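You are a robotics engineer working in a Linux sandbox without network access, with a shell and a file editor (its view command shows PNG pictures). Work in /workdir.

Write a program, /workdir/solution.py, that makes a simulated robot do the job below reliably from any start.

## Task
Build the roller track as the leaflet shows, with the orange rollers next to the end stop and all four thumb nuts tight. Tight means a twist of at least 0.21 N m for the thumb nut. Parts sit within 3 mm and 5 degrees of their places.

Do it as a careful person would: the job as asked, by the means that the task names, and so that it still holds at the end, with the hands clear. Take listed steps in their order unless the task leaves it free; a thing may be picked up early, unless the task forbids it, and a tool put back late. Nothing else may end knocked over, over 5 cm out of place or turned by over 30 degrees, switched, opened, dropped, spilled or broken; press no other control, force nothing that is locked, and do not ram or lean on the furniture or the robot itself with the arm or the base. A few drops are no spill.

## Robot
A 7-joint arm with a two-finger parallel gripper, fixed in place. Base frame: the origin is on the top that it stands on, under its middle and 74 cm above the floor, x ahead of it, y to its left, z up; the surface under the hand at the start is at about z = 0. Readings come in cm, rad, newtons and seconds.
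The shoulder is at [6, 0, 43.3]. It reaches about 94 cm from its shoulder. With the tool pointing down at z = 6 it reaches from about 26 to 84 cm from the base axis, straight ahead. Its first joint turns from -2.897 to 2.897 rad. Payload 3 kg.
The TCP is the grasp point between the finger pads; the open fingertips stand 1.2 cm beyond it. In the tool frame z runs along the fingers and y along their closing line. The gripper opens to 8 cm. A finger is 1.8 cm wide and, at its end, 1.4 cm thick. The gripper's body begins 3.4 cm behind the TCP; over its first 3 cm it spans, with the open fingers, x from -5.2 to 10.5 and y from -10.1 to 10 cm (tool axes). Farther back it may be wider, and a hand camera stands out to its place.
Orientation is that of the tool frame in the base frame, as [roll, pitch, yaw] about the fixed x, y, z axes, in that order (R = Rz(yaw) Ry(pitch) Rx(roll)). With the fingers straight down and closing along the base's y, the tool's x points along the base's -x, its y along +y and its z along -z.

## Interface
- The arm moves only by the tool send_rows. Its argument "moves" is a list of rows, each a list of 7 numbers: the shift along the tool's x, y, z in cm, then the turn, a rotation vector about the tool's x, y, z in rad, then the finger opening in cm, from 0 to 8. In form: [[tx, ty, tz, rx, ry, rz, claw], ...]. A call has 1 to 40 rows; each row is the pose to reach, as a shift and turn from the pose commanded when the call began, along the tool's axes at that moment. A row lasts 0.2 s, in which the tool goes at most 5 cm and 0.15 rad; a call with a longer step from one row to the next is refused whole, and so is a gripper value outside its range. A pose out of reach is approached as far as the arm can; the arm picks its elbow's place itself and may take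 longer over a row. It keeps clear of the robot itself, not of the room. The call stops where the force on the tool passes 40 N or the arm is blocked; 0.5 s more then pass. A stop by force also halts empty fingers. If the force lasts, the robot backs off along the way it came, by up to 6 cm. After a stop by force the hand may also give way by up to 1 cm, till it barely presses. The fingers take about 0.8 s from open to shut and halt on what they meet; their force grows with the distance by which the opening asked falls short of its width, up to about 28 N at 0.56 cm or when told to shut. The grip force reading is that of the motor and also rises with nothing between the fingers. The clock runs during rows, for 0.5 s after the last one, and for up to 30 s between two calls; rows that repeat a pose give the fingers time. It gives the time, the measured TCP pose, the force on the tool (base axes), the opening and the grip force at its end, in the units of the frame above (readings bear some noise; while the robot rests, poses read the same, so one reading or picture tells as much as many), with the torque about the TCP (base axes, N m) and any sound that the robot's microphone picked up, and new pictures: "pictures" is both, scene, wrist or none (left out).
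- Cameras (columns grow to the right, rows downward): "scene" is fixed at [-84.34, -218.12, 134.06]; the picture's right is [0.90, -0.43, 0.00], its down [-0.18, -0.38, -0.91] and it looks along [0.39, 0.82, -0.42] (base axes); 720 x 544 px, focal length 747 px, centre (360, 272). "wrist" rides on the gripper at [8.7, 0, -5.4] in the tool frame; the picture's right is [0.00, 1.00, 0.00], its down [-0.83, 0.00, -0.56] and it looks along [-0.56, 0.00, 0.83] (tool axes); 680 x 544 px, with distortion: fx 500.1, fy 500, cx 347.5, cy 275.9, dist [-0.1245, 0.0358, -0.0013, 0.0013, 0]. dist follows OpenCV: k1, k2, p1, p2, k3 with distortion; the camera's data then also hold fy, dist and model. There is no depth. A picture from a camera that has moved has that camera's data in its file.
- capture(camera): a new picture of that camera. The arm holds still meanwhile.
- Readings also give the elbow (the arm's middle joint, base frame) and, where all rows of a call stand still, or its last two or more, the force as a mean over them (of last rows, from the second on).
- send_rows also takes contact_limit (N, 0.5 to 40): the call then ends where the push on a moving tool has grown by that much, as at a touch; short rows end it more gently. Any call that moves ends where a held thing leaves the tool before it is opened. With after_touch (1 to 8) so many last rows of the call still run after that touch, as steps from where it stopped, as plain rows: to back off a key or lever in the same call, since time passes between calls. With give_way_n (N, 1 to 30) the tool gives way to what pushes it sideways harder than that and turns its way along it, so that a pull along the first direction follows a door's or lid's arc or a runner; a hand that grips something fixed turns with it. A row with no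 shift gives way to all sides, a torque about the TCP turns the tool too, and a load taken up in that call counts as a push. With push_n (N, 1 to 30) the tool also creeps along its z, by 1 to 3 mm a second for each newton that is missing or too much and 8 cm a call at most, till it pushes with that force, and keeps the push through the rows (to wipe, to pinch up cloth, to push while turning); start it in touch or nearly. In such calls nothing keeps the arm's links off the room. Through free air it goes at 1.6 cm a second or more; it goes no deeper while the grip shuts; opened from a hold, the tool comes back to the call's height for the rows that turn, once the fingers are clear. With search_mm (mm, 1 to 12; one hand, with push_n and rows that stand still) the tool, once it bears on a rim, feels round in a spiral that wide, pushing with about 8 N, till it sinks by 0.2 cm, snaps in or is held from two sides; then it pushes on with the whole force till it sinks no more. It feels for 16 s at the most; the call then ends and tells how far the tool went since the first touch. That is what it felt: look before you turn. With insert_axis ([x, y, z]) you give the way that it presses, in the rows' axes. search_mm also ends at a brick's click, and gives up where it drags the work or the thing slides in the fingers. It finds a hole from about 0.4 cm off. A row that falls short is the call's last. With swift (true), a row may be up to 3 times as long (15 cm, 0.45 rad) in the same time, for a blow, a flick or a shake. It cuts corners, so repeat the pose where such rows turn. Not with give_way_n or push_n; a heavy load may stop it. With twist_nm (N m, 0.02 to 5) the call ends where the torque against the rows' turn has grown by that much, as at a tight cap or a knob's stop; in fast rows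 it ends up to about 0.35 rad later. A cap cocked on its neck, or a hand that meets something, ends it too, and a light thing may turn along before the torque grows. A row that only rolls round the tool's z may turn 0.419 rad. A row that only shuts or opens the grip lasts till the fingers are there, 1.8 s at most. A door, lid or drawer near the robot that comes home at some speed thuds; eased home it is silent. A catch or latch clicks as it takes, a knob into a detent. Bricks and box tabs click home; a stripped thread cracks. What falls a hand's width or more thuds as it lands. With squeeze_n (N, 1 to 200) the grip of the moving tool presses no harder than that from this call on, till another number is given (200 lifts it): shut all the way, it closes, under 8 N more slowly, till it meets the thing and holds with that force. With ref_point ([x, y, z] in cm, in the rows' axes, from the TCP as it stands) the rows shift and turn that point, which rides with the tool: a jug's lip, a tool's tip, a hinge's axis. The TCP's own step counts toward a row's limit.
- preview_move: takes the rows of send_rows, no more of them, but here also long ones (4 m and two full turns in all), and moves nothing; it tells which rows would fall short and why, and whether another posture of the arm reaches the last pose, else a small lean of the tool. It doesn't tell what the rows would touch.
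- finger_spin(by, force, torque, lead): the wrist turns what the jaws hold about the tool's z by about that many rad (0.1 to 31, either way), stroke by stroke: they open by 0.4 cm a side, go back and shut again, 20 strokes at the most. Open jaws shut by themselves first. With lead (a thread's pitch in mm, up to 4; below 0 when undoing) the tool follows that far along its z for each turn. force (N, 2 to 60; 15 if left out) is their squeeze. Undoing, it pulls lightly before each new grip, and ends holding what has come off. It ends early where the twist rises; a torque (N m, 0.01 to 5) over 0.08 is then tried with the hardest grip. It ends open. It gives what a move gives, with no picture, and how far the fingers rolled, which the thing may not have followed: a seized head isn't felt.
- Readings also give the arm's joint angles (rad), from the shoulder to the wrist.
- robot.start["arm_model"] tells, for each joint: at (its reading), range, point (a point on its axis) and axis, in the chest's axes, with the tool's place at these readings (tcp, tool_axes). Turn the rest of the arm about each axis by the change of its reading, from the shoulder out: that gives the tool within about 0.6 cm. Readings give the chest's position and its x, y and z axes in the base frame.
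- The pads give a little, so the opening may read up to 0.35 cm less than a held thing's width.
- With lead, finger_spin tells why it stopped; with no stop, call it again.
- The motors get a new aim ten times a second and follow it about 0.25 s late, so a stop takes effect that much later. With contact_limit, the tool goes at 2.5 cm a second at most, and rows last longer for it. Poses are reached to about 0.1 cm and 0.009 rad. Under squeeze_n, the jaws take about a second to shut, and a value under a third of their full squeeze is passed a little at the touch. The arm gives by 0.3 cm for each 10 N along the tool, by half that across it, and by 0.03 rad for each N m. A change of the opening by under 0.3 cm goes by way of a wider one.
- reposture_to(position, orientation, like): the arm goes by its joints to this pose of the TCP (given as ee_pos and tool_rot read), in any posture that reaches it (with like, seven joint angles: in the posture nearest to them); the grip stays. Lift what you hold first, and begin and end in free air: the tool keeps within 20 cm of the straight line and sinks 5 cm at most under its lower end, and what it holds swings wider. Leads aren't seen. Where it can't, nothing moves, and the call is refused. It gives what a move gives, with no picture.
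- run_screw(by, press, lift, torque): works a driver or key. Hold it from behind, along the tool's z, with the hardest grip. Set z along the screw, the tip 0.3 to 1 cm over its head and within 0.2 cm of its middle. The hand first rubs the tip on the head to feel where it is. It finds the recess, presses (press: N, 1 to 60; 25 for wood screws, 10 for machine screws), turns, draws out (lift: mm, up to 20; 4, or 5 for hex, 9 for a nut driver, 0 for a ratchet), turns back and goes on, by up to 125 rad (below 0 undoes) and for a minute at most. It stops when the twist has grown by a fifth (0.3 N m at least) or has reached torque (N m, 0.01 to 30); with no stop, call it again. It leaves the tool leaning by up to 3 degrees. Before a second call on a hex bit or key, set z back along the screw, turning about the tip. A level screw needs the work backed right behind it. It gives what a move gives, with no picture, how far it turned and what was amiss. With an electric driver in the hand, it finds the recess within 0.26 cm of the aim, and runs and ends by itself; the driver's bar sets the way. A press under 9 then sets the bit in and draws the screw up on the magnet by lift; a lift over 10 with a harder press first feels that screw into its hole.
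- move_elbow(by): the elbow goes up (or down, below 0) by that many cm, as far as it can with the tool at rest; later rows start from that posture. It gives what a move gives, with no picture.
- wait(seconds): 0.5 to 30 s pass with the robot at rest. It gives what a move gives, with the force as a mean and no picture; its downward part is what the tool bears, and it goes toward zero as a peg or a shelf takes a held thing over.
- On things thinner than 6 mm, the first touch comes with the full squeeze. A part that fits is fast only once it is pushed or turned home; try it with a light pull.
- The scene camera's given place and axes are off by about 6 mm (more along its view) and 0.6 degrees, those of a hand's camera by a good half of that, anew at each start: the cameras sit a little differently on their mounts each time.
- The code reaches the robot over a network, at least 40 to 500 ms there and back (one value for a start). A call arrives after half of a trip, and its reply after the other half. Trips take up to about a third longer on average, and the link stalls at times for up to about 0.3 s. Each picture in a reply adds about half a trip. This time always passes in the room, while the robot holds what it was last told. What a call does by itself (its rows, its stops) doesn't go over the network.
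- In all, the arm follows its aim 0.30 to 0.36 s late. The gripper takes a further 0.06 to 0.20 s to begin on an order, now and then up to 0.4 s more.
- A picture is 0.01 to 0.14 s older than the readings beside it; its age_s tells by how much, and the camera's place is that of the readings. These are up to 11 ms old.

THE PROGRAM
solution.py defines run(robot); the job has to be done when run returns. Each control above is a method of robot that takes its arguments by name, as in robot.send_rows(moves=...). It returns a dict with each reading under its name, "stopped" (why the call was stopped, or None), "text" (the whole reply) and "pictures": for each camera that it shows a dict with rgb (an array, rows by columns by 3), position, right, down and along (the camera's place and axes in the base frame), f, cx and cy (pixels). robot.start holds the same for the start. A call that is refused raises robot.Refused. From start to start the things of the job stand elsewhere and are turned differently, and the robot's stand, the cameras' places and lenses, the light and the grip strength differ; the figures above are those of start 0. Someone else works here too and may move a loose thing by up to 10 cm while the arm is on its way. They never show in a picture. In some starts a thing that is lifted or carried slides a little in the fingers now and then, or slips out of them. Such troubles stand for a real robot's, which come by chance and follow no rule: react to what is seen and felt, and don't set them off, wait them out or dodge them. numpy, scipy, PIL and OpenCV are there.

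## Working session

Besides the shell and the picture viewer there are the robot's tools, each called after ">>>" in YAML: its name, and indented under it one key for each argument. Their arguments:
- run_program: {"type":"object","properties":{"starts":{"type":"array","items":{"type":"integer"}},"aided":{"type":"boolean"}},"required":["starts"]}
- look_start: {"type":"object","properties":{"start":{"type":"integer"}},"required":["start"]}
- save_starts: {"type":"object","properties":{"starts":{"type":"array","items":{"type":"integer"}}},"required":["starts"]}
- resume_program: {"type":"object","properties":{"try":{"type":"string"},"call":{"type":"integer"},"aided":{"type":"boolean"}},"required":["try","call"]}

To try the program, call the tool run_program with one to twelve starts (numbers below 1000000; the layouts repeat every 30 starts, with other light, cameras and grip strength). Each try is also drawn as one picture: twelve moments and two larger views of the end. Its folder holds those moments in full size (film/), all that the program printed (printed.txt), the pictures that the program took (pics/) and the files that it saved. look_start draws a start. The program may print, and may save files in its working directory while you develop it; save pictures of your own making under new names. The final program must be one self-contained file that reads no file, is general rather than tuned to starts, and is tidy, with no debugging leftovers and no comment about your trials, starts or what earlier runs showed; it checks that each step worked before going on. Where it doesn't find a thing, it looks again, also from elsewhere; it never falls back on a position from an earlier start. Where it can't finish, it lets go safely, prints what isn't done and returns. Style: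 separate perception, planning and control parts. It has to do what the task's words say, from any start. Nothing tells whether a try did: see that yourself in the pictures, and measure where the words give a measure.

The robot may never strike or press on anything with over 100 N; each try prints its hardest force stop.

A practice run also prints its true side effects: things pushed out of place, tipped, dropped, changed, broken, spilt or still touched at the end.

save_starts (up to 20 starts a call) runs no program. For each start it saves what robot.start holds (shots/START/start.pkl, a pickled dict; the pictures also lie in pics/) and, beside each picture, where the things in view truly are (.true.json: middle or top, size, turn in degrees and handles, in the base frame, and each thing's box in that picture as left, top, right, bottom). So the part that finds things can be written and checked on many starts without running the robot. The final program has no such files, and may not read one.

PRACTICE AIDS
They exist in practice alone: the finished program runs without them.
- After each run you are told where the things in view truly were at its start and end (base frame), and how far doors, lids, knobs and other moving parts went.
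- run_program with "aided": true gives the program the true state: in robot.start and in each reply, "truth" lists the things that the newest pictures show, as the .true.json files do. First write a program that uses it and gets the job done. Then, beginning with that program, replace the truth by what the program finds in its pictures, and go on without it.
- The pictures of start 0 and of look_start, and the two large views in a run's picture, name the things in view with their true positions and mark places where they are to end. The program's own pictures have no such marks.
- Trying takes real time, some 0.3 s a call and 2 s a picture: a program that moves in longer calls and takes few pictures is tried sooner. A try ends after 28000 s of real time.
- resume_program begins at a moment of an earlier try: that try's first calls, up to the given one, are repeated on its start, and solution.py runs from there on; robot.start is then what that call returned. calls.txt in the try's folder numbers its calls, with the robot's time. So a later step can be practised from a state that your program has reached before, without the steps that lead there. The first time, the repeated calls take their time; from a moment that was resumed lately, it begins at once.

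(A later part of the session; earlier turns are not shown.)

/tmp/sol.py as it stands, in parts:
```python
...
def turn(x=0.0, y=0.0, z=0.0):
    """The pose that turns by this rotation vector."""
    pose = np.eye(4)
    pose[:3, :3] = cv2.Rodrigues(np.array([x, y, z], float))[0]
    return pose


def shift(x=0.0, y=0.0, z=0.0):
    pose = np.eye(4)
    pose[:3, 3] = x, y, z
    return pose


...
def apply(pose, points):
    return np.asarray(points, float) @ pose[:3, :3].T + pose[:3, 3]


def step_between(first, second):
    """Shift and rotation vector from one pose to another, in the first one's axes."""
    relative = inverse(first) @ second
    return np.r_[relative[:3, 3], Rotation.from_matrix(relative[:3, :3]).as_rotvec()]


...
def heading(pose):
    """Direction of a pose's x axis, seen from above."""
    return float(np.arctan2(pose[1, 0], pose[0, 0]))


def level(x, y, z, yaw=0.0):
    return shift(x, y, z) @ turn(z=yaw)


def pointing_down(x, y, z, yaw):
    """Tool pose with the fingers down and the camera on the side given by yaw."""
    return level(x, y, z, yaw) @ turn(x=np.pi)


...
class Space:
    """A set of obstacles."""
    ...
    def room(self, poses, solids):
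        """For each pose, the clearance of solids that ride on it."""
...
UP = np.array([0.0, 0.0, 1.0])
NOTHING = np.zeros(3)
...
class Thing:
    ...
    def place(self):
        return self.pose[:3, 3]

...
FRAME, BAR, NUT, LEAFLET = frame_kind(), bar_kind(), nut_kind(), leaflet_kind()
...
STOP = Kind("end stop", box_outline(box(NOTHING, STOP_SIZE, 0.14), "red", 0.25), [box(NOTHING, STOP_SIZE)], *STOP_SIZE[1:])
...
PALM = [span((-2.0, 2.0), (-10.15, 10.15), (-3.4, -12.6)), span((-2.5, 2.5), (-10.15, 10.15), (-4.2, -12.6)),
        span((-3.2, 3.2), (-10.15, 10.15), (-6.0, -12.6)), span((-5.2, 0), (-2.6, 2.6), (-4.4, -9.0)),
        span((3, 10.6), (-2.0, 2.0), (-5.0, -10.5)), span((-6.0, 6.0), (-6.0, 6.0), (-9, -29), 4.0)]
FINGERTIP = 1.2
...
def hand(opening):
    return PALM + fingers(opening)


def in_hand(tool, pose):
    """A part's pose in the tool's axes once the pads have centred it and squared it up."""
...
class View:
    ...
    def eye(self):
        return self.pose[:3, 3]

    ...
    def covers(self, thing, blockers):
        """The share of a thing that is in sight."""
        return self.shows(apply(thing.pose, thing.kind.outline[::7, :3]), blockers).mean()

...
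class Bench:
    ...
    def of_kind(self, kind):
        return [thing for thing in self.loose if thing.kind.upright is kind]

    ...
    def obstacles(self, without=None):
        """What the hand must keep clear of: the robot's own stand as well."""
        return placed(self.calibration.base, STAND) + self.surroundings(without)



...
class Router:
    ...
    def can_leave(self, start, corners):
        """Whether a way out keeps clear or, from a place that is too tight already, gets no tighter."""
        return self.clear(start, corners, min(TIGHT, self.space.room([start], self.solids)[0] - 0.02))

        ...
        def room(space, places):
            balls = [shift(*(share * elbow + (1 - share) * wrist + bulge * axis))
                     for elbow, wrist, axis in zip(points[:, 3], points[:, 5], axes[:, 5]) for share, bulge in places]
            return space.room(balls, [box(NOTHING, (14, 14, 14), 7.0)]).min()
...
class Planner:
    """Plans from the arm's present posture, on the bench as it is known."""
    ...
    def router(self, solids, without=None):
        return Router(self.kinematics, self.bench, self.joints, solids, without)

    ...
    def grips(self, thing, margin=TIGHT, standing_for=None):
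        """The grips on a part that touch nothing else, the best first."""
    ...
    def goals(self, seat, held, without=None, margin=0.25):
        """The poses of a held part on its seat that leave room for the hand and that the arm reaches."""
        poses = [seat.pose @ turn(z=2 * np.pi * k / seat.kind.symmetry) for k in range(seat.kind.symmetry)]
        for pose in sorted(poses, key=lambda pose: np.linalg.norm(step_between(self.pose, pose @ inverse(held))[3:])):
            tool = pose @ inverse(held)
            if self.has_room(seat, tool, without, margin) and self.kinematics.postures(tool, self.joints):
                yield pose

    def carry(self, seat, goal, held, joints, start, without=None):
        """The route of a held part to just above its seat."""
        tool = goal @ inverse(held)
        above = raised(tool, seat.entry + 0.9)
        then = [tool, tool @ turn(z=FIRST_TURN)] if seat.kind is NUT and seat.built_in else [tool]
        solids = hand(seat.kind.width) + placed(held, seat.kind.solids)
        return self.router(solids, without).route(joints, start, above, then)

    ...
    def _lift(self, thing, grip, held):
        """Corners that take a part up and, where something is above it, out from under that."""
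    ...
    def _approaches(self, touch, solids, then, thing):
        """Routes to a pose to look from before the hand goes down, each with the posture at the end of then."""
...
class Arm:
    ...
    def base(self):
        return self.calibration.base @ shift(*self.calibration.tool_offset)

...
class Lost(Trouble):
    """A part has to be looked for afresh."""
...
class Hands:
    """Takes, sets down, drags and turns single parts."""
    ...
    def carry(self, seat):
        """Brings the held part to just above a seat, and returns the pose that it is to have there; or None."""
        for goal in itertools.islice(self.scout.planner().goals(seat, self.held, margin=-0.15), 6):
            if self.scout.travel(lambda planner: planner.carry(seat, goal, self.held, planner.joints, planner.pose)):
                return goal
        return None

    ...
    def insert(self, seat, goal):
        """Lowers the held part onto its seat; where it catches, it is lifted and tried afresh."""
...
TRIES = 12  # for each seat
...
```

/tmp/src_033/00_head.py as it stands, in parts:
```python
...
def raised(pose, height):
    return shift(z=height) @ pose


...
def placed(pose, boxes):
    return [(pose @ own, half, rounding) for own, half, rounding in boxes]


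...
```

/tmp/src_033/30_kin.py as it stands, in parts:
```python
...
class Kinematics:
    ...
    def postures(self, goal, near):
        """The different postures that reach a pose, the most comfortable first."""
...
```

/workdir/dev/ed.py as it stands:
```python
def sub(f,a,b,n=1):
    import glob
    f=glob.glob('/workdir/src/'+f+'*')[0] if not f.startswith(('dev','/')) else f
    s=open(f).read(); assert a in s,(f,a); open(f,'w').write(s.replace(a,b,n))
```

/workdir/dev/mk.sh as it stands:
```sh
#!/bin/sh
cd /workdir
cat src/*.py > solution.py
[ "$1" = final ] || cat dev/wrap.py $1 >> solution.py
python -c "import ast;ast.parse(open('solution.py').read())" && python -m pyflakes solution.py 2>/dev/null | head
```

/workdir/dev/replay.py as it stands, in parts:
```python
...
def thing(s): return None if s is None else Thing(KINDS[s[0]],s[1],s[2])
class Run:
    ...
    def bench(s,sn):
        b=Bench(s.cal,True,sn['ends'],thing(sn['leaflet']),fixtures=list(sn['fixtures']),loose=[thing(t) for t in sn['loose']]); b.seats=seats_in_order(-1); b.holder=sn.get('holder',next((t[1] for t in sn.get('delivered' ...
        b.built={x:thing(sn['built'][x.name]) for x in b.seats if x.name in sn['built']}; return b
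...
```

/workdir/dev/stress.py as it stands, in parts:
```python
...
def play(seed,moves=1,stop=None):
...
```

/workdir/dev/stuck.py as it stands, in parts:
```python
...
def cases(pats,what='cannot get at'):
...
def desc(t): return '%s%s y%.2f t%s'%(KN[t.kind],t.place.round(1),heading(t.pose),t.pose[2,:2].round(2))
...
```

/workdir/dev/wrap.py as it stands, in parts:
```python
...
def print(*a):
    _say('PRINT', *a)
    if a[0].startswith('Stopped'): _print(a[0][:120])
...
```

View /tmp/m.png

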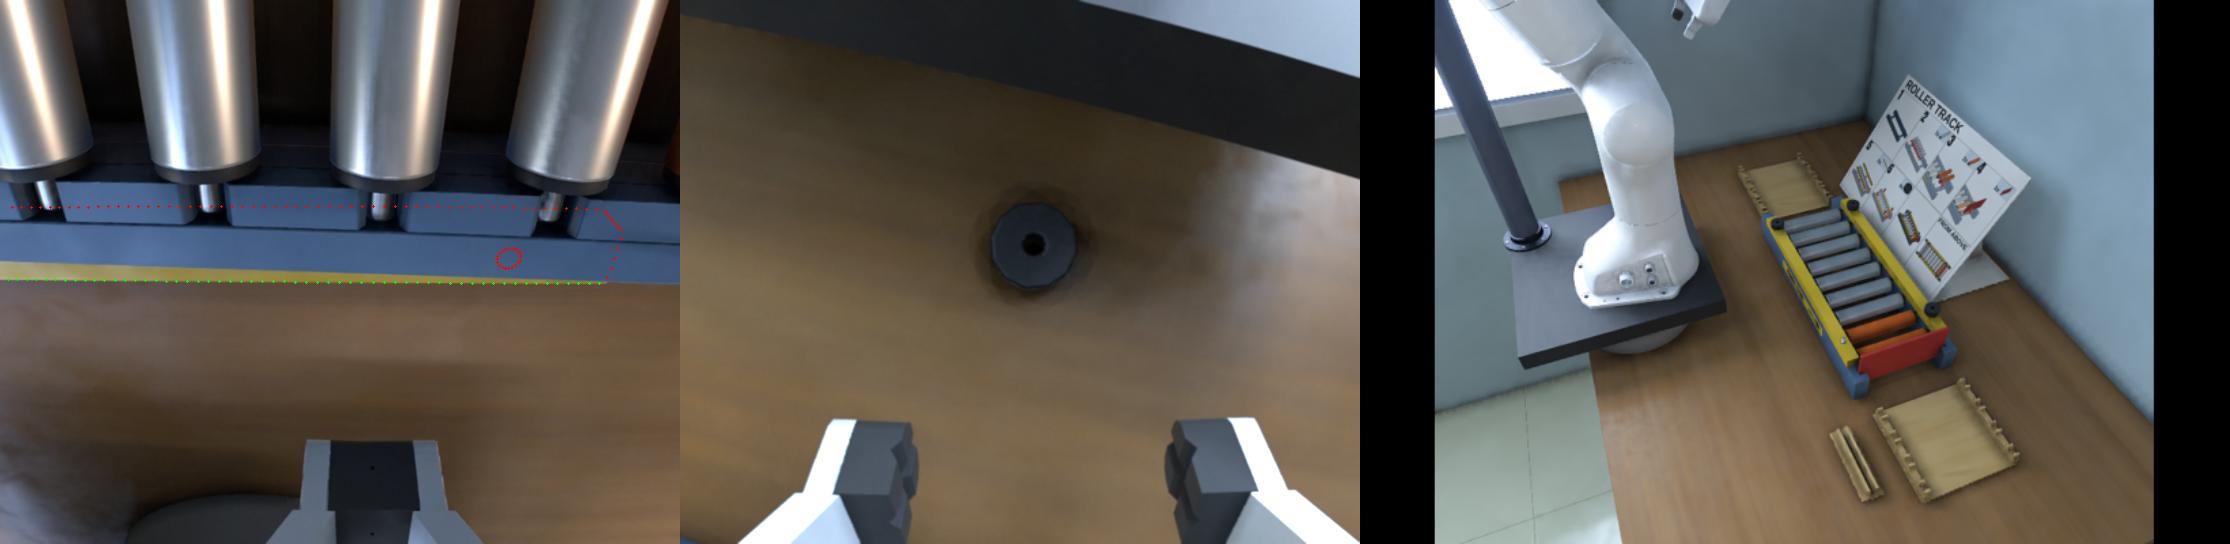

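```bash
cd /workdir; cat > /tmp/e2.py <<'E'
import sys; sys.path.insert(0,'/workdir/dev')
from ed import sub
sub('55','(1, 0.5 if thing.kind is STOP else 1, 1)','(1, 0.6 if thing.kind is STOP else 1, 1)')
sub('55','''        """Corrects a part's pose by a new picture, and tells whether it was there.

        Seen from the side, a nut also shows which way up it lies.
        """''','''        """Corrects a part's pose by a new picture, and tells whether it was there or is hidden from here.

        Seen from the side, a nut also shows which way up it lies.
        """''')
sub('55','''        sight = views[0].eye - thing.place
''','''        if views[0].covers(thing, blockers) < 0.12:
            return True
        sight = views[0].eye - thing.place
''')
E
python3 /tmp/e2.py; cat > /tmp/a7.py <<'E'
import sys; sys.path.insert(0,'/workdir/dev')
from stuck import *
rng=np.random.default_rng(0)
for name,R,P,seat,T in list(cases(['033_start363']))[:1]+list(cases(['028_start273'])):
    th=Thing(NUT,level(*T[0].place[:2],0.75)); print(name,[desc(t) for t in T],P.kinematics.base[:3,3],heading(P.kinematics.base))
    obs=P.bench.obstacles(T[0]); sp=Space(obs)
    out=[]
    for k in range(6000):
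        yaw,pitch,roll=rng.uniform(0,2*np.pi),rng.uniform(0.7,1.45),rng.uniform(-.45,.45)
        Rm=pointing_down(0,0,0,yaw)@turn(y=pitch)@turn(x=roll)
        if Rm[0,2]>0.3: continue
        tips=apply(Rm,[[x,y,FINGERTIP] for x in(-.9,.9) for y in (0,)]); low=tips[tips[:,2].argmin()]
        pose=shift(*(th.place+[0.6,0,0.8]-low))@Rm
        out.append((yaw,pitch,roll,pose))
    rooms=sp.room([o[3] for o in out],hand(0.0))
    for i in np.argsort(-rooms)[:6]:
        y,p,r,pose=out[i]
        per=[round(float(sp.room([pose],[s])[0]),1) for s in PALM]
        print('  %.2f yaw %.2f pitch %.2f roll %.2f'%(rooms[i],y,p,r),pose[:3,2],per,len(P.kinematics.postures(pose,P.joints)))
E
timeout 300 python3 /tmp/a7.py; cat src/30_kin.py | head -100
```

```text
33_start363 ['thumb nut[-27.8  17.7   0.8] y0.00 t[0. 0.]'] [-39.99  10.56  -0.18] 4.270090751925279e-05
  -0.81 yaw 3.30 pitch 1.19 roll 0.39 [-0.79 -0.51 -0.35] [0.5, -0.0, -0.7, -0.8, -0.6, -0.8] 1
  -0.83 yaw 2.82 pitch 0.90 roll 0.45 [-0.81 -0.18 -0.56] [0.1, 0.4, 1.1, 0.7, -0.8, 0.0] 2
  -0.89 yaw 2.66 pitch 0.91 roll 0.45 [-0.83 -0.05 -0.55] [-0.9, -0.4, 1.1, 0.6, -0.4, -0.9] 2
  -0.89 yaw 3.24 pitch 1.09 roll 0.35 [-0.79 -0.42 -0.44] [0.3, -0.2, -0.9, -0.2, -0.8, 0.2] 1
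  -0.91 yaw 3.27 pitch 1.19 roll 0.44 [-0.78 -0.53 -0.34] [0.5, 0.1, -0.6, -0.9, -0.7, -0.5] 1
  -0.93 yaw 3.16 pitch 1.14 roll 0.39 [-0.83 -0.4  -0.39] [0.8, 0.5, -0.2, -0.6, -0.4, -0.9] 1
28_start273 ['thumb nut[-29.2  29.8   0.8] y0.00 t[0. 0.]'] [-39.98  10.6   -0.17] 0.00010869290883075891
  0.05 yaw 4.62 pitch 1.13 roll -0.06 [-0.15 -0.89 -0.43] [0.7, 0.5, 1.9, 0.0, 0.1, 0.5] 1
  -0.04 yaw 4.27 pitch 1.09 roll 0.20 [-0.19 -0.87 -0.45] [0.2, 0.1, 1.4, 0.1, -0.0, 1.7] 1
  -0.05 yaw 4.49 pitch 1.15 roll -0.00 [-0.2  -0.89 -0.41] [0.7, 0.5, 1.8, -0.1, 0.1, 1.2] 1
  -0.08 yaw 4.28 pitch 1.07 roll 0.23 [-0.15 -0.87 -0.47] [0.0, 0.0, 1.3, 0.2, -0.1, 0.9] 1
  -0.08 yaw 4.21 pitch 1.09 roll 0.22 [-0.23 -0.86 -0.45] [0.1, -0.0, 1.3, 0.0, -0.1, 1.8] 1
  -0.11 yaw 4.14 pitch 1.10 roll 0.28 [-0.23 -0.87 -0.44] [0.1, -0.0, 1.3, -0.1, 0.0, 1.7] 1
28_start273 ['head nut[ 5.1 16.3  2.9] y-0.00 t[-0.01 -0.  ]'] [-39.98  10.6   -0.17] 0.00010869290883075891
  -1.71 yaw 4.68 pitch 0.70 roll 0.16 [ 0.14 -0.64 -0.75] [-1.7, -0.9, 0.8, -0.5, 1.1, 3.0] 2
  -1.73 yaw 4.67 pitch 0.71 roll 0.07 [ 0.04 -0.65 -0.76] [-1.7, -0.9, 0.6, -1.0, 0.7, 3.0] 2
  -1.75 yaw 4.66 pitch 0.71 roll 0.14 [ 0.1  -0.65 -0.75] [-1.5, -0.7, 0.7, -0.7, 1.0, 3.0] 2
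  -1.78 yaw 4.80 pitch 0.70 roll -0.06 [ 0.   -0.65 -0.76] [-1.8, -1.0, 0.4, -1.0, 0.4, 3.0] 2
  -1.79 yaw 4.94 pitch 0.70 roll 0.12 [ 0.26 -0.6  -0.76] [-1.8, -1.7, -0.5, -0.1, 1.2, 3.0] 2
  -1.83 yaw 4.69 pitch 0.75 roll 0.16 [ 0.14 -0.67 -0.72] [-1.7, -0.9, 0.5, -0.4, 1.2, 3.0] 2
28_start273 ['edge nut[-4.7  6.8  3.3] y1.62 t[-0.09 -0.  ]'] [-39.98  10.6   -0.17] 0.00010869290883075891
  -1.78 yaw 3.10 pitch 0.77 roll 0.04 [-0.7  -0.02 -0.72] [-1.8, -1.6, -0.8, -1.6, 3.0, 0.2] 1
  -1.80 yaw 3.13 pitch 0.74 roll -0.02 [-0.67  0.02 -0.74] [-1.5, -1.3, -0.4, -1.8, 3.0, 0.7] 1
  -1.88 yaw 3.11 pitch 0.76 roll 0.07 [-0.69 -0.04 -0.72] [-1.9, -1.6, -0.8, -1.7, 3.0, 0.3] 1
  -1.94 yaw 3.26 pitch 0.78 roll -0.07 [-0.7  -0.01 -0.71] [-1.9, -1.7, -0.9, -1.9, 2.9, 0.1] 1
  -1.95 yaw 2.28 pitch 0.73 roll 0.08 [-0.5   0.45 -0.74] [-1.9, -1.7, -1.3, -1.9, 3.0, 1.2] 1
  -1.96 yaw 3.10 pitch 0.83 roll 0.00 [-0.74  0.03 -0.67] [-1.8, -1.7, -1.0, -2.0, 3.0, -0.5] 1
28_start273 ['edge nut[-6.2 -3.5  1.3] y0.04 t[0. 0.]'] [-39.98  10.6   -0.17] 0.00010869290883075891
  -1.97 yaw 4.46 pitch 0.72 roll -0.19 [-0.34 -0.58 -0.74] [-2.0, -1.7, -1.2, -1.4, 2.7, 1.4] 2
  -2.00 yaw 4.66 pitch 0.73 roll -0.27 [-0.3  -0.63 -0.72] [-1.9, -2.0, -2.0, -1.4, 2.9, 1.0] 2
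  -2.03 yaw 3.31 pitch 0.73 roll 0.05 [-0.65 -0.16 -0.75] [-1.7, -1.4, -0.5, -2.0, 3.0, 1.5] 1
  -2.05 yaw 4.46 pitch 0.72 roll -0.20 [-0.36 -0.58 -0.73] [-2.0, -1.6, -1.3, -1.5, 2.8, 1.3] 2
  -2.07 yaw 1.44 pitch 0.71 roll 0.26 [-0.17  0.66 -0.73] [-2.0, -1.7, -1.8, -2.1, 2.6, 1.2] 1
  -2.10 yaw 2.54 pitch 0.76 roll 0.10 [-0.62  0.31 -0.72] [-2.0, -1.8, -1.1, -2.1, 3.0, 1.0] 1
28_start273 ['edge nut[-6.4 12.4  1.3] y0.00 t[0. 0.]'] [-39.98  10.6   -0.17] 0.00010869290883075891
  -1.85 yaw 3.65 pitch 0.72 roll 0.06 [-0.54 -0.37 -0.75] [-1.6, -1.3, -0.3, -1.8, 1.4, 1.0] 1
  -1.94 yaw 3.08 pitch 0.72 roll -0.06 [-0.65  0.1  -0.75] [-1.7, -1.4, -0.5, -1.8, 2.7, 0.9] 1
  -1.98 yaw 3.07 pitch 0.72 roll -0.02 [-0.66  0.07 -0.75] [-1.5, -1.2, -0.3, -1.9, 2.6, 0.7] 1
  -2.02 yaw 3.02 pitch 0.75 roll -0.04 [-0.67  0.12 -0.73] [-1.7, -1.5, -0.6, -1.9, 2.9, 0.7] 1
  -2.02 yaw 3.03 pitch 0.73 roll -0.00 [-0.66  0.08 -0.74] [-1.4, -1.2, -0.3, -1.8, 2.6, 0.6] 1
  -2.04 yaw 2.96 pitch 0.70 roll 0.05 [-0.64  0.07 -0.76] [-1.6, -1.3, -0.4, -1.7, 2.4, 0.9] 1
28_start273 ['edge nut[4.4 6.9 3.9] y1.57 t[-0.  0.]'] [-39.98  10.6   -0.17] 0.00010869290883075891
  -2.12 yaw 3.53 pitch 1.04 roll -0.35 [-0.88  0.01 -0.47] [-2.1, -1.8, -0.2, -0.5, 0.7, -2.0] 1
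  -2.14 yaw 2.74 pitch 1.04 roll 0.37 [-0.88 -0.02 -0.47] [-2.1, -1.4, 0.3, -0.5, 0.7, -2.0] 1
  -2.15 yaw 3.15 pitch 1.08 roll -0.06 [-0.88  0.05 -0.47] [-2.1, -1.8, 0.0, -0.4, 1.0, -1.7] 1
  -2.15 yaw 4.70 pitch 0.70 roll 0.14 [ 0.14 -0.64 -0.76] [-2.1, -1.8, -0.9, -2.2, 2.7, 0.3] 3
  -2.16 yaw 3.07 pitch 1.06 roll 0.07 [-0.87 -0.   -0.49] [-2.2, -1.4, -0.4, -0.3, 1.1, -1.4] 1
  -2.23 yaw 2.66 pitch 0.98 roll 0.42 [-0.86 -0.01 -0.51] [-2.2, -1.5, 0.3, -0.7, 0.7, -1.1] 1
28_start273 ['edge nut[ -5.2 -15.8   3.1] y-3.14 t[-0.    0.01]'] [-39.98  10.6   -0.17] 0.00010869290883075891
  -2.20 yaw 3.85 pitch 0.74 roll -0.07 [-0.56 -0.38 -0.74] [-2.1, -2.0, -1.6, -2.2, 3.0, 1.0] 2
  -2.20 yaw 4.04 pitch 0.73 roll -0.14 [-0.52 -0.43 -0.74] [-2.2, -2.0, -1.7, -2.0, 2.8, 1.3] 2
  -2.23 yaw 3.92 pitch 0.71 roll -0.04 [-0.49 -0.43 -0.76] [-2.2, -1.5, -0.8, -1.9, 3.0, 1.8] 2
  -2.23 yaw 4.82 pitch 0.70 roll -0.10 [-0.02 -0.65 -0.76] [-2.2, -1.9, -1.0, -2.2, 2.6, 1.1] 3
  -2.24 yaw 3.66 pitch 0.75 roll 0.09 [-0.54 -0.41 -0.73] [-2.1, -1.9, -1.0, -2.2, 3.0, 1.3] 2
  -2.27 yaw 3.56 pitch 0.71 roll 0.22 [-0.49 -0.46 -0.74] [-2.3, -2.3, -1.7, -2.0, 2.7, 1.6] 2
28_start273 ['edge nut[-5.6 -6.9  3.4] y-1.62 t[-0.07  0.  ]'] [-39.98  10.6   -0.17] 0.00010869290883075891
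  -1.68 yaw 3.12 pitch 0.73 roll 0.03 [-0.67 -0.01 -0.75] [-1.5, -1.3, -0.4, -1.6, 3.0, 1.1] 1
  -1.79 yaw 3.16 pitch 0.78 roll -0.03 [-0.71  0.02 -0.71] [-1.8, -1.6, -0.8, -1.6, 3.0, 0.4] 1
  -1.86 yaw 3.17 pitch 0.78 roll -0.05 [-0.7   0.03 -0.71] [-1.9, -1.6, -0.8, -1.7, 3.0, 0.5] 1
  -1.90 yaw 3.99 pitch 0.70 roll -0.09 [-0.5  -0.42 -0.76] [-1.9, -1.6, -0.8, -1.8, 3.0, 1.9] 2
  -1.94 yaw 3.22 pitch 0.76 roll -0.08 [-0.69  0.03 -0.72] [-1.9, -1.7, -0.9, -1.6, 2.9, 0.6] 1
  -2.03 yaw 3.26 pitch 0.80 roll -0.06 [-0.72 -0.02 -0.69] [-2.0, -1.8, -1.1, -2.0, 2.9, 0.0] 1
28_start273 ['edge nut[-5.6  6.7  5.5] y1.57 t[ 0.11 -0.  ]'] [-39.98  10.6   -0.17] 0.00010869290883075891
  -1.75 yaw 3.19 pitch 0.78 roll 0.00 [-0.7  -0.04 -0.71] [-1.6, -1.4, -0.6, -1.7, 3.0, 0.5] 1
  -1.78 yaw 3.14 pitch 0.79 roll 0.02 [-0.71 -0.01 -0.7 ] [-1.7, -1.5, -0.8, -1.7, 3.0, 0.3] 1
  -1.85 yaw 3.19 pitch 0.74 roll -0.03 [-0.68 -0.   -0.74] [-1.6, -1.3, -0.5, -1.7, 3.0, 0.9] 1
  -1.86 yaw 3.08 pitch 0.72 roll 0.09 [-0.66 -0.04 -0.75] [-1.9, -1.6, -0.7, -1.6, 3.0, 1.1] 1
  -1.91 yaw 2.34 pitch 0.71 roll 0.10 [-0.53  0.4  -0.75] [-1.9, -1.7, -0.9, -1.9, 3.0, 1.6] 1
  -1.95 yaw 3.24 pitch 0.74 roll -0.08 [-0.67  0.02 -0.74] [-1.9, -1.6, -0.7, -1.7, 3.0, 0.9] 1
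28_start273 ['edge nut[ -5.6 -11.5   4. ] y-1.59 t[ 0.24 -0.  ]'] [-39.98  10.6   -0.17] 0.00010869290883075891
  -1.70 yaw 3.11 pitch 0.78 roll 0.00 [-0.7   0.02 -0.71] [-1.6, -1.4, -0.6, -1.7, 3.0, -0.3] 1
  -1.75 yaw 3.20 pitch 0.75 roll -0.03 [-0.68 -0.01 -0.73] [-1.6, -1.4, -0.5, -1.8, 3.0, 0.1] 1
  -1.81 yaw 3.06 pitch 0.75 roll 0.06 [-0.68 -0.01 -0.73] [-1.8, -1.6, -0.7, -1.7, 3.0, 0.2] 1
  -1.84 yaw 3.11 pitch 0.77 roll 0.05 [-0.7  -0.03 -0.72] [-1.8, -1.6, -0.8, -1.7, 3.0, 0.0] 1
  -1.90 yaw 3.13 pitch 0.83 roll 0.02 [-0.74 -0.01 -0.68] [-1.9, -1.7, -1.0, -1.6, 2.9, -0.8] 1
  -1.90 yaw 3.09 pitch 0.76 roll -0.00 [-0.69  0.04 -0.73] [-1.5, -1.3, -0.8, -1.9, 3.0, -0.1] 1

# =============================================================================
# Planning: the arm's postures
# =============================================================================

class Kinematics:
    """Forward and inverse kinematics, for many postures at a time."""

    def __init__(self, start):
        model = start["arm_model"]
        chest = shift(*start["chest position"])
        chest[:3, :3] = np.array(start["chest axes"]).T
        self.rest = np.array(model["at"])
        self.low, self.high = np.array(model["range"]).T
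        self.points = apply(chest, model["point"])
        axes = np.array(model["axis"]) @ chest[:3, :3].T
        self.axes = axes / np.linalg.norm(axes, axis=1, keepdims=True)
        self.crosses = np.array([np.cross(np.eye(3), axis) for axis in self.axes])
        tool = shift(*model["tcp"])
        tool[:3, :3] = Rotation.from_matrix(np.array(model["tool_axes"]).T).as_matrix()
        self.tool = chest @ tool
        self.base = np.eye(4)

    def forward(self, joints):
        """Tool poses, and a point on and the direction of each joint's axis."""
        angles = (joints - self.rest)[:, :, None, None]
        turns = np.eye(3) + np.sin(angles) * self.crosses + (1 - np.cos(angles)) * (self.crosses @ self.crosses)
        links = np.tile(np.eye(4), (len(joints), 7, 1, 1))
        links[:, :, :3, :3] = turns
        links[:, :, :3, 3] = self.points - np.einsum("njab,jb->nja", turns, self.points)
        links[:, 0] = self.base @ links[:, 0]
        for joint in range(1, 7):
            links[:, joint] = links[:, joint - 1] @ links[:, joint]
        points = np.einsum("njab,jb->nja", links[:, :, :3, :3], self.points) + links[:, :, :3, 3]
        return links[:, 6] @ self.tool, points, np.einsum("njab,jb->nja", links[:, :, :3, :3], self.axes)

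    def solve(self, goals, joints, rounds=12, tidy=False):
        """Joint angles for the goals, found from those given, and which of them arrive."""
        lever = 30.0
        for count in range(rounds, -1, -1):
            tools, points, axes = self.forward(joints)
            rotations = Rotation.from_matrix(goals[:, :3, :3] @ tools[:, :3, :3].transpose(0, 2, 1))
            errors = np.hstack([(goals[:, :3, 3] - tools[:, :3, 3]) / lever, rotations.as_rotvec()])
            arrived = np.abs(errors).max(1) < 1e-3
            if count == 0 or (arrived.all() and not tidy):
                return joints, arrived
            jacobians = np.concatenate([np.cross(axes, tools[:, None, :3, 3] - points) / lever, axes], 2)
            inverses = jacobians @ np.linalg.inv(jacobians.transpose(0, 2, 1) @ jacobians + 1e-4 * np.eye(6))
            steps = np.einsum("nja,na->nj", inverses, errors)
            if tidy and count > 5:
                wish = self._comfort_step(joints)
                steps += wish - np.einsum("nja,nka,nk->nj", inverses, jacobians, wish)
            steps /= np.maximum(1.0, np.abs(steps).max(1, keepdims=True) / 0.4)
            joints = np.clip(joints + steps, self.low, self.high)

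    def _comfort_step(self, joints):
        """Leads away from the joints' ends and keeps the elbow upright."""
        wish = np.clip(self.low + 0.45 - joints, 0, None) - np.clip(joints - self.high + 0.45, 0, None)
        wish[:, 2] -= 0.3 * joints[:, 2]
        return wish

    def slack(self, joints):
        """How far the tightest joint is from its end."""
        return np.minimum(joints - self.low, self.high - joints).min(-1)

    def is_tidy(self, joints):
        """Whether the elbow is about upright and the wrist not turned over."""
        return abs(joints[2]) < 1.0 and abs(joints[4]) < 1.3

    def postures(self, goal, near):
        """The different postures that reach a pose, the most comfortable first."""
        x, y, _ = apply(inverse(self.base), goal[:3, 3]) - self.points[0]
        seeds = [[np.arctan2(y, x), 0.5, 0.0, 2.2, wrist, 0.5, roll]
                 for wrist in (0.0, -2.3, 2.3) for roll in (-2.8, -0.8, 1.2)]
        joints, arrived = self.solve(np.tile(goal, (len(seeds) + 1, 1, 1)), np.vstack([near, seeds]), 30, True)
        found = []
        for posture in sorted(joints[arrived & (self.slack(joints) > 0.08)], key=lambda q: self.effort(q, near)):
            if all(np.abs(posture - other).max() > 0.4 for other in found):
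                found.append(posture)
        return found

    def effort(self, joints, near):
        return (0.15 * np.abs(joints - near).max() + 0.4 * abs(joints[2]) + 0.1 * abs(joints[4])
                + 4 * max(0.0, 0.35 - self.slack(joints)))

    def follow(self, joints, path):
        """The postures along a path of tool poses, or None if the arm cannot keep to it."""
        result, least_slack = [], min(0.04, self.slack(joints) - 0.01)
        for goal in path:
            found, arrived = self.solve(goal[None], joints[None])
            if not arrived[0] or self.slack(found[0]) < least_slack or np.abs(found[0] - joints).max() > 0.35:
                return None
            joints = found[0]
            result.append(joints)
        return np.array(result)
```

```bash
cd /workdir; cat dev/stress.py; cat > /tmp/a8.py <<'E'
import sys; sys.path.insert(0,'/workdir/dev')
from stress import *
print(play(282,False))
E
timeout 250 python3 /tmp/a8.py 2>&1 | cut -c1-600 | tail
```

```text
"""offline plan of bars and nuts with noise and moved nuts: FIRST LAST [moves]"""
import sys; sys.path.insert(0,'/workdir/dev')
from replay import *
L=pickle.load(open('/workdir/dev/layouts.pkl','rb')); st=pickle.load(open('/workdir/shots/0/start.pkl','rb'))
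def world(k,rng):
    B,yaw,yf,T=L[k]; B=shift(*rng.normal(0,.08,3))@B; cal=Calibration(base=B); K=Kinematics(st); K.base=B
    b=Bench(cal,True,(-60,60)); b.seats=seats_in_order(-1)
    for y,kd in zip([27.65,31.9,36.45,40.7,45.25,-28.75,-33.25,-37.55,-41.95],'sssossoss'): b.add(Thing(STEEL_ROLLER if kd=='s' else ORANGE_ROLLER,level(0.5,y,2.35)))
    b.add(Thing(STOP,level(-14.5,-34.05,4.35,np.pi/2))); b.leaflet=Thing(LEAFLET,level(10.0,0,0)); b.leaflet_home=b.leaflet.place
    n=lambda:rng.normal(0,.05,2)
    for t in T:
        if 'bar' in t['name']: b.add(Thing(BAR,level(*(t['p'][:2]+n()),.86,t['a']+rng.normal(0,.004))))
        if 'nut' in t['name']: b.add(Thing(NUT,level(*(t['p'][:2]+n()),.75)))
    while len(b.of_kind(NUT))<4:
        t=Thing(NUT,level(rng.uniform(-36,-12),rng.uniform(22,50),.75))
        if Space(b.obstacles()).room([raised(t.pose,.0)],[box((0,0,.6),(2.8,2.8,.4))])[0]>.9: b.add(t)
    return K,b
def move(b,t,rng):
    for _ in range(100):
        a=rng.uniform(0,7); p=shift(*(rng.uniform(4,10)*np.array([np.cos(a),np.sin(a)])))@t.pose
        if Space(b.obstacles(t)).room([raised(p,.7)],t.kind.solids)[0]>.5 and not in_frame(p[:3,3]) and -40<p[0,3]<9 and p[1,3]<57: t.pose=p; return
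def play(seed,moves=1,stop=None):
    rng=np.random.default_rng(seed); K,b=world(seed%30,rng); pose=pointing_down(0,0,25,np.pi); q=K.postures(pose,K.rest)[0]; out=[]; T0=time.time(); S=dict(q=q,pose=pose)
    P=lambda:Planner(K,b,S['q'],S['pose'])
    def mv(r): S['q'],S['pose']=r.joints,r.legs[-1].pose
    def line(corners):
        q=K.follow(S['q'],along(S['pose'],corners,2.5))
        if q is not None: S['q']=q[-1]; S['pose']=corners[-1]
    def do(t,seat):
        mv(t.approach)
        if isinstance(t,Drag):
            line([t.touch,t.end,t.end@shift(z=-4)]); s=t.end[:3,3]-t.touch[:3,3]; out.append('D%s(%.1f,%.0f)'%(t.thing.kind.name[0],s[0],s[1]))
            t.thing.pose=shift(*(s*rng.uniform(.9,1)))@t.thing.pose@turn(z=rng.normal(0,.008)); return
        line([t.grip.pose,*t.lift]); b.loose.remove(t.thing); held=in_hand(t.grip.pose,t.thing.pose)
        g,r=next(((g,r) for g in P().goals(t.seat,held,margin=-.15) for r in [P().carry(t.seat,g,held,S['q'],S['pose'])] if r),(t.seat.pose,None))
        if r: mv(r); tool=g@inverse(held); line([tool,raised(tool,3)])
        else: out.append('!carry')
        if t.seat is seat: b.built[seat]=Thing(seat.kind,seat.pose)
        else: b.loose.append(Thing(t.seat.kind,t.seat.pose))
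        out.append(t.seat.kind.name[0]+('' if t.seat.built_in else 'P'))
    for _ in range(4):
        t=P().rescue([n for n in b.of_kind(NUT) if in_frame(n.place)])
        if t: do(t,None)
    for seat in b.seats[:10]: b.loose.remove(b.of_kind(seat.kind)[0]); b.built[seat]=Thing(seat.kind,seat.pose)
    b.leaflet.pose=level(13.8,0,0); when=rng.integers(12,16,moves)
    for i,seat in list(enumerate(b.seats))[10:]:
        if i in when: move(b,rng.choice(b.of_kind(NUT)),rng)
        for a in range(8):
            things=b.of_kind(seat.kind); t=P().next_step(things,seat)
            if t is None: break
            do(t,seat)
            if seat in b.built: break
        if seat not in b.built:
            out.append('FAIL '+seat.name+str([x.place[:2].round(1).tolist() for x in things]))
            if stop: return P(),seat,things
            b.loose.remove(things[0]); b.built[seat]=Thing(seat.kind,seat.pose)
    print(seed,seed%30,'base y %.0f'%K.base[1,3],' '.join(out),'%.0fs'%(time.time()-T0),flush=True)
if __name__=='__main__':
    for k in range(int(sys.argv[1]),int(sys.argv[2])): play(k,*map(int,sys.argv[3:]))
Traceback (most recent call last):
  File "/tmp/a8.py", line 3, in <module>
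    print(play(282,False))
          ~~~~^^^^^^^^^^^
  File "/workdir/dev/stress.py", line 45, in play
    b.leaflet.pose=level(13.8,0,0); when=rng.integers(12,16,moves)
                                         ~~~~~~~~~~~~^^^^^^^^^^^^^
  File "numpy/random/_generator.pyx", line 677, in numpy.random._generator.Generator.integers
  File "numpy/random/_bounded_integers.pyx", line 1316, in numpy.random._bounded_integers._rand_int64
TypeError: expected a sequence of integers or a single integer, got 'False'
```

```bash
cd /workdir; cat > /tmp/a8.py <<'E'
import sys; sys.path.insert(0,'/workdir/dev')
from stress import *
from stuck import desc
import sol
o=Planner._drag
def d(self,things,seats):
    r=o(self,things,seats); print('   drag',[desc(t) for t in things],r and (r.end-r.touch)[:3,3]); 
    if r and r.thing.kind is BAR:
        print('      grips now',len(self.grips(r.thing)),[desc(t) for t in self.bench.of_kind(NUT)],self.kinematics.base[:3,3])
    return r
Planner._drag=d
play(282,0)
for k in (12,42,72): play(k,0)
E
timeout 280 python3 /tmp/a8.py 2>&1 | cut -c1-330 | tail -30
```

```text
   drag ['guide bar[-24.5  -6.1   0.9] y-1.62 t[0. 0.]'] [-1.  0.  0.]
      grips now 68 ['thumb nut[-26.1  44.6   0.8] y0.00 t[0. 0.]', 'thumb nut[-11.5  37.8   0.8] y0.00 t[0. 0.]', 'thumb nut[-13.4  28.8   0.8] y0.00 t[0. 0.]', 'thumb nut[-12.3  16.4   0.8] y0.00 t[0. 0.]'] [-39.87 -14.6   -0.13]
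   drag ['guide bar[-25.5  -6.1   0.9] y-1.60 t[0. 0.]'] [-1.  0.  0.]
      grips now 48 ['thumb nut[-26.1  44.6   0.8] y0.00 t[0. 0.]', 'thumb nut[-11.5  37.8   0.8] y0.00 t[0. 0.]', 'thumb nut[-13.4  28.8   0.8] y0.00 t[0. 0.]', 'thumb nut[-12.3  16.4   0.8] y0.00 t[0. 0.]'] [-39.87 -14.6   -0.13]
   drag ['guide bar[-26.4  -6.1   0.9] y-1.62 t[0. 0.]'] [1. 0. 0.]
      grips now 42 ['thumb nut[-26.1  44.6   0.8] y0.00 t[0. 0.]', 'thumb nut[-11.5  37.8   0.8] y0.00 t[0. 0.]', 'thumb nut[-13.4  28.8   0.8] y0.00 t[0. 0.]', 'thumb nut[-12.3  16.4   0.8] y0.00 t[0. 0.]'] [-39.87 -14.6   -0.13]
   drag ['guide bar[-25.5  -6.1   0.9] y-1.63 t[0. 0.]'] [-1.  0.  0.]
      grips now 62 ['thumb nut[-26.1  44.6   0.8] y0.00 t[0. 0.]', 'thumb nut[-11.5  37.8   0.8] y0.00 t[0. 0.]', 'thumb nut[-13.4  28.8   0.8] y0.00 t[0. 0.]', 'thumb nut[-12.3  16.4   0.8] y0.00 t[0. 0.]'] [-39.87 -14.6   -0.13]
   drag ['guide bar[-26.4  -6.1   0.9] y-1.62 t[0. 0.]'] [1. 0. 0.]
      grips now 42 ['thumb nut[-26.1  44.6   0.8] y0.00 t[0. 0.]', 'thumb nut[-11.5  37.8   0.8] y0.00 t[0. 0.]', 'thumb nut[-13.4  28.8   0.8] y0.00 t[0. 0.]', 'thumb nut[-12.3  16.4   0.8] y0.00 t[0. 0.]'] [-39.87 -14.6   -0.13]
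   drag ['guide bar[-25.4  -6.1   0.9] y-1.63 t[0. 0.]'] [-1.  0.  0.]
      grips now 62 ['thumb nut[-26.1  44.6   0.8] y0.00 t[0. 0.]', 'thumb nut[-11.5  37.8   0.8] y0.00 t[0. 0.]', 'thumb nut[-13.4  28.8   0.8] y0.00 t[0. 0.]', 'thumb nut[-12.3  16.4   0.8] y0.00 t[0. 0.]'] [-39.87 -14.6   -0.13]
   drag ['guide bar[-26.3  -6.1   0.9] y-1.63 t[0. 0.]'] [1. 0. 0.]
      grips now 42 ['thumb nut[-26.1  44.6   0.8] y0.00 t[0. 0.]', 'thumb nut[-11.5  37.8   0.8] y0.00 t[0. 0.]', 'thumb nut[-13.4  28.8   0.8] y0.00 t[0. 0.]', 'thumb nut[-12.3  16.4   0.8] y0.00 t[0. 0.]'] [-39.87 -14.6   -0.13]
282 12 base y -15 g Dg(-1.0,0) Dg(-1.0,0) Dg(-1.0,0) Dg(1.0,0) Dg(-1.0,0) Dg(1.0,0) Dg(-1.0,0) Dg(1.0,0) FAIL guide bar on the near rail[[-25.4, -6.1]] t t t tP t 28s
   drag [] None
   drag [] None
   drag [] None
   drag [] None
12 12 base y -14 g g t t t tP t 7s
   drag [] None
   drag [] None
   drag [] None
   drag [] None
42 12 base y -15 g g t t t tP t 7s
   drag [] None
   drag [] None
   drag [] None
   drag [] None
72 12 base y -14 g g t t t tP t 7s
```

```bash
cd /workdir; cat > /tmp/a8.py <<'E'
import sys; sys.path.insert(0,'/workdir/dev')
from stress import *
from stuck import desc
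def why(P,thing,seat):
    for grip in P.grips(thing)[:40]:
        held=in_hand(grip.pose,thing.pose); goals=list(P.goals(seat,held,thing))
        s=step_between(thing.pose@turn(x=np.pi),grip.pose).round(2); w=''
        if not goals: w='no goal'
        elif not P.kinematics.postures(grip.pose,P.joints): w='no posture'
        else:
            lift=P._lift(thing,grip,held)
            if not lift: w='no lift'
            else:
                ap=list(P._approaches(grip.pose,hand(grip.opening),lift,thing))
                w='lift %s, %d approaches, carry %s'%((lift[1]-lift[0])[:3,3].round(1),len(ap),[bool(P.carry(seat,g,held,j,lift[-1],thing)) for a,j in ap for g in goals])
        if w!='no goal': print('   ',grip.pose[:3,3].round(1),grip.pose[:3,0].round(1),grip.opening,w)
if __name__=='__main__':
    class E(Exception): pass
    def d(self,things,seats):
        if things: why(self,things[0],seats[0]); raise E
    Planner._drag=d
    try: play(282,0)
    except E: pass
E
timeout 280 python3 /tmp/a8.py 2>&1 | cut -c1-200 | tail -30
```

```text
    [-22.9   5.4   1.6] [0.1 1.  0. ] 4.2 no lift
    [-22.9   5.4   1.9] [0.1 1.  0. ] 4.2 no lift
    [-22.9   5.4   1.6] [0.1 1.  0. ] 3.0 no lift
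    [-23.    3.9   2.1] [0.1 1.  0. ] 4.2 no lift
    [-22.9   5.4   2.1] [0.1 1.  0. ] 4.2 no lift
    [-22.9   5.4   1.9] [0.1 1.  0. ] 3.0 no lift
    [-22.8   6.9   2.1] [0.1 1.  0. ] 4.2 no lift
    [-23.    3.9   2.1] [0.1 1.  0. ] 3.0 no lift
    [-22.9   5.4   1.6] [0.1 1.  0. ] 4.2 no lift
    [-22.9   5.4   1.6] [0.1 1.  0. ] 4.2 no lift
    [-22.9   5.4   1.9] [0.1 1.  0. ] 4.2 no lift
    [-22.9   5.4   1.9] [0.1 1.  0. ] 4.2 no lift
    [-23.    3.9   2.1] [0.1 1.  0. ] 4.2 no lift
    [-23.    3.9   2.1] [0.1 1.  0. ] 4.2 no lift
    [-22.9   5.4   2.1] [0.1 1.  0. ] 3.0 no lift
    [-22.9   5.4   1.6] [0.1 1.  0. ] 3.0 no lift
    [-22.9   5.4   1.6] [0.1 1.  0. ] 3.0 no lift
    [-22.8   6.9   2.1] [0.1 1.  0. ] 3.0 no lift
    [-22.9   5.4   2.1] [0.1 1.  0. ] 4.2 no lift
    [-22.9   5.4   2.1] [0.1 1.  0. ] 4.2 no lift
```

```bash
cd /workdir; sed -n '/^class Space/,/^class [A-Z][a-z]*[^e]:/p' src/00_head.py | head -60; cat > /tmp/a9.py <<'E'
import sys; sys.path.insert(0,'/workdir/dev')
from stress import *
from stuck import desc
class E(Exception): pass
def d(P,things,seats):
    if not things: return
    th=things[0]; print(desc(th),P.kinematics.base, [desc(t) for t in P.bench.loose])
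    g=P.grips(th); g=[x for x in g if list(P.goals(seats[0],in_hand(x.pose,th.pose),th))][0]; held=in_hand(g.pose,th.pose)
    obs=P.bench.obstacles(th)
    for dx,dz in ((0,0),(0,1.2),(2,1.2),(4,1.2),(0,4),(0,8.2),(2,4),(2,8.2),(4,4),(4,8.2),(7,8.2)):
        p=shift(*(dx*P.kinematics.base[:3,0]+dz*UP))@g.pose
        r=[min(range(len(obs)),key=lambda i:Space([obs[i]]).room([p],s)[0]) for s in (hand(2.2),placed(held,BAR.solids))]
        print(dx,dz,[(round(Space([obs[i]]).room([p],s)[0],2),obs[i][0][:3,3].round(0)) for i,s in zip(r,(hand(2.2),placed(held,BAR.solids)))])
    raise E
Planner._drag=d
try: play(282,0)
except E: pass
E
timeout 280 python3 /tmp/a9.py 2>&1 | cut -c1-400 | tail -30
```

```text
class Space:
    """A set of obstacles."""
    HORIZON = 3.0

    def __init__(self, solids):
        self.boxes = stacked(solids)
        self.extents = extents(*self.boxes)

    def room(self, poses, solids):
        """For each pose, the clearance of solids that ride on it."""
        own, halves, roundings = stacked(solids)
        moved = np.array(poses)[:, None] @ own
        apart = (np.abs(moved[:, :, None, :3, 3] - self.boxes[0][:, :3, 3])
                 - extents(moved, halves, roundings)[:, :, None] - self.extents)
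        pose, solid, obstacle = np.nonzero(apart.max(-1) < self.HORIZON)
        result = np.full(len(moved), self.HORIZON)
        np.minimum.at(result, pose, separation((moved[pose, solid], halves[solid], roundings[solid]),
                                               [column[obstacle] for column in self.boxes]))
        return result
guide bar[-23.5  -6.1   0.9] y-1.62 t[0. 0.] [[  0.71  -0.71   0.   -39.87]
 [  0.71   0.71   0.   -14.6 ]
 [  0.     0.     1.    -0.13]
 [  0.     0.     0.     1.  ]] ['guide bar[-23.5  -6.1   0.9] y-1.62 t[0. 0.]', 'thumb nut[-26.1  44.6   0.8] y0.00 t[0. 0.]', 'thumb nut[-11.5  37.8   0.8] y0.00 t[0. 0.]', 'thumb nut[-13.4  28.8   0.8] y0.00 t[0. 0.]', 'thumb nut[-12.3  16.4   0.8] y0.00 t[0. 0.]']
0 0 [(np.float64(0.41), array([ 0.,  0., -5.])), (np.float64(0.01), array([ 0.,  0., -5.]))]
0 1.2 [(np.float64(1.61), array([ 0.,  0., -5.])), (np.float64(1.21), array([ 0.,  0., -5.]))]
2 1.2 [(np.float64(1.61), array([ 0.,  0., -5.])), (np.float64(1.21), array([ 0.,  0., -5.]))]
4 1.2 [(np.float64(1.16), array([-8.,  0.,  2.])), (np.float64(1.21), array([ 0.,  0., -5.]))]
0 4 [(np.float64(2.2), array([-40., -14.,  30.])), (np.float64(1.11), array([-48., -17.,   8.]))]
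0 8.2 [(np.float64(2.2), array([-40., -14.,  30.])), (np.float64(-1.71), array([-48., -17.,   8.]))]
2 4 [(np.float64(3.0), array([-48., -17.,   8.])), (np.float64(1.11), array([-48., -17.,   8.]))]
2 8.2 [(np.float64(3.0), array([-48., -17.,   8.])), (np.float64(-1.71), array([-48., -17.,   8.]))]
4 4 [(np.float64(3.0), array([-48., -17.,   8.])), (np.float64(1.11), array([-48., -17.,   8.]))]
4 8.2 [(np.float64(3.0), array([-48., -17.,   8.])), (np.float64(-1.71), array([-48., -17.,   8.]))]
7 8.2 [(np.float64(3.0), array([-48., -17.,   8.])), (np.float64(-0.03), array([-48., -17.,   8.]))]
```

```bash
cd /workdir; cat > /tmp/e3.py <<'E'
import sys; sys.path.insert(0,'/workdir/dev')
from ed import sub
sub('40','''        free = raised(grip.pose, 3.2 if thing.kind.upright is STOP else 1.2)
        outward = self.kinematics.base[:3, 0]
        for aside in [NOTHING, -4 * grip.pose[:3, 2], *(amount * outward for amount in (2, 4, 7))]:
            corners = [shift(*aside) @ free, shift(*(aside + 7 * UP)) @ free]
            if router.can_leave(free, corners):
                return [free, corners[0], raised(corners[0], 2.0)]
        return None
''','''        free = raised(grip.pose, 3.2 if thing.kind.upright is STOP else 1.2)
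        outwards = [amount * way + rise * UP for amount, rise in ((2, 0), (4, 0), (7, 0), (7, 2), (9, 2))
                    for way in (self.kinematics.base[:3, 0], np.eye(3)[0])]
        for aside in [NOTHING, -4 * grip.pose[:3, 2], *outwards]:
            corners = [shift(*aside) @ free, shift(*(aside + 7 * UP)) @ free]
            if router.can_leave(free, corners):
                return [free, corners[0], raised(corners[0], 2.0)]
        return None
''')
sub('40','''                    and all(self.kinematics.postures(grip.pose @ shift(z=-rise), self.joints) for rise in (0, 5.5))):
''','''                    and all(self.kinematics.postures(grip.pose @ shift(z=-rise), self.joints) for rise in (0, 5.5))
                    and self._lift(standing_for, grip, held)):
''')
sub('60','''TRIES = 12  # for each seat
''','''TRIES, DEAD_END = 12, 3  # for each seat; a try that finds nothing to do counts as several
''')
sub('60','''        self.hands = Hands(self.arm, self.scout, self.bench)

''','''        self.hands = Hands(self.arm, self.scout, self.bench)
        self.tries = Counter()

''')
sub('60','''        tries = dict.fromkeys(self.bench.seats, TRIES)
''','')
sub('60','''                if not tries[seat]:
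''','''                if self.tries[seat] >= TRIES:
''')
sub('60','''                tries[seat] -= 1
''','''                self.tries[seat] += 1
''')
sub('60','''        if step is None:
            raise Lost(min''','''        if step is None:
            self.tries[seat] += DEAD_END - 1
            raise Lost(min''')
E
python3 /tmp/e3.py; sed -n 1,40p src/00_head.py
```

```text
"""Builds the roller track shown on the leaflet.

Order of work: seven steel rollers, two orange rollers, the end stop, the two
guide bars, the four thumb nuts.

Lengths are in cm, angles in rad, poses are 4 x 4 matrices. Once the blue frame
is found, all poses are given in track coordinates: the origin is on the table
under the frame's middle, x runs across the track away from the robot, y along
the track and z up.
"""
import copy
import itertools
from contextlib import suppress
from dataclasses import dataclass, field

import cv2
import numpy as np
from scipy import ndimage
from scipy.spatial.transform import Rotation


class Trouble(Exception):
    """A step did not work out."""


# =============================================================================
# Geometry
# =============================================================================

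def turn(x=0.0, y=0.0, z=0.0):
    """The pose that turns by this rotation vector."""
    pose = np.eye(4)
    pose[:3, :3] = cv2.Rodrigues(np.array([x, y, z], float))[0]
    return pose


def shift(x=0.0, y=0.0, z=0.0):
    pose = np.eye(4)
    pose[:3, 3] = x, y, z
    return pose
```

```bash
cd /workdir; sed -i 's/^from contextlib import suppress/from collections import Counter\nfrom contextlib import suppress/' src/00_head.py; cat > /tmp/a10.py <<'E'
import sys; sys.path.insert(0,'/workdir/dev')
from stress import *
for k in sys.argv[1:]: play(int(k),0)
E
(timeout 280 python3 /tmp/a10.py 282 12 42 72 102 132 162 192 222 252 312 342 > /tmp/s1.txt 2>&1 &) ; sleep 6; timeout 280 python3 /tmp/a10.py 28 58 88 118 4 34 64 94 3 33 25 > /tmp/s2.txt 2>&1; sleep 5; cat /tmp/s1.txt /tmp/s2.txt | cut -c1-200
```

```text
282 12 base y -15 g g t t t tP t 5s
12 12 base y -14 g g t t t tP t 6s
42 12 base y -15 g g t t t tP t 6s
72 12 base y -14 g g t t t tP t 6s
102 12 base y -14 g g t t t tP t 11s
132 12 base y -14 g g t t t tP t 6s
162 12 base y -14 g g t t t tP t 12s
192 12 base y -14 g g t t t tP t 13s
222 12 base y -14 g g t t t tP t 7s
252 12 base y -14 g g t t t tP t 7s
312 12 base y -15 g g t t t tP t 6s
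342 12 base y -14 g g t t t tP t 6s
28 28 base y 1 tP Dg(0.0,-6) g Dg(0.0,6) g t t tP t tP t 25s
58 28 base y 1 tP Dg(0.0,-6) g Dg(0.0,6) g t t t t 22s
88 28 base y 1 tP Dg(0.0,-6) g Dg(0.0,6) g t t t t 24s
118 28 base y 1 tP Dg(0.0,-6) g Dg(0.0,6) g t t t t 22s
4 4 base y 1 tP g Dg(-3.0,3) g t t t tP t 7s
34 4 base y 0 tP g Dg(-3.0,3) g t t t tP t 8s
64 4 base y 1 tP g Dg(-3.0,3) g t t t tP t 7s
94 4 base y 1 tP g Dg(-3.0,3) g t t t tP t 7s
3 3 base y 10 g Dg(-2.0,0) g t t tP t tP t 9s
33 3 base y 11 g Dg(-2.0,0) g t t t tP t 9s
25 25 base y -14 g Dg(0.0,3) g t t t t 6s
```

```bash
cd /workdir; sh dev/mk.sh; rm -rf /tmp/src_034; cp -r src /tmp/src_034; python3 -c "import ast;ast.parse(open('solution.py').read())"; (nohup nice -n 19 python3 dev/stress.py 300 480 0 > /tmp/s3.txt 2>&1 &); sleep 3
```

```text
(no output)
```

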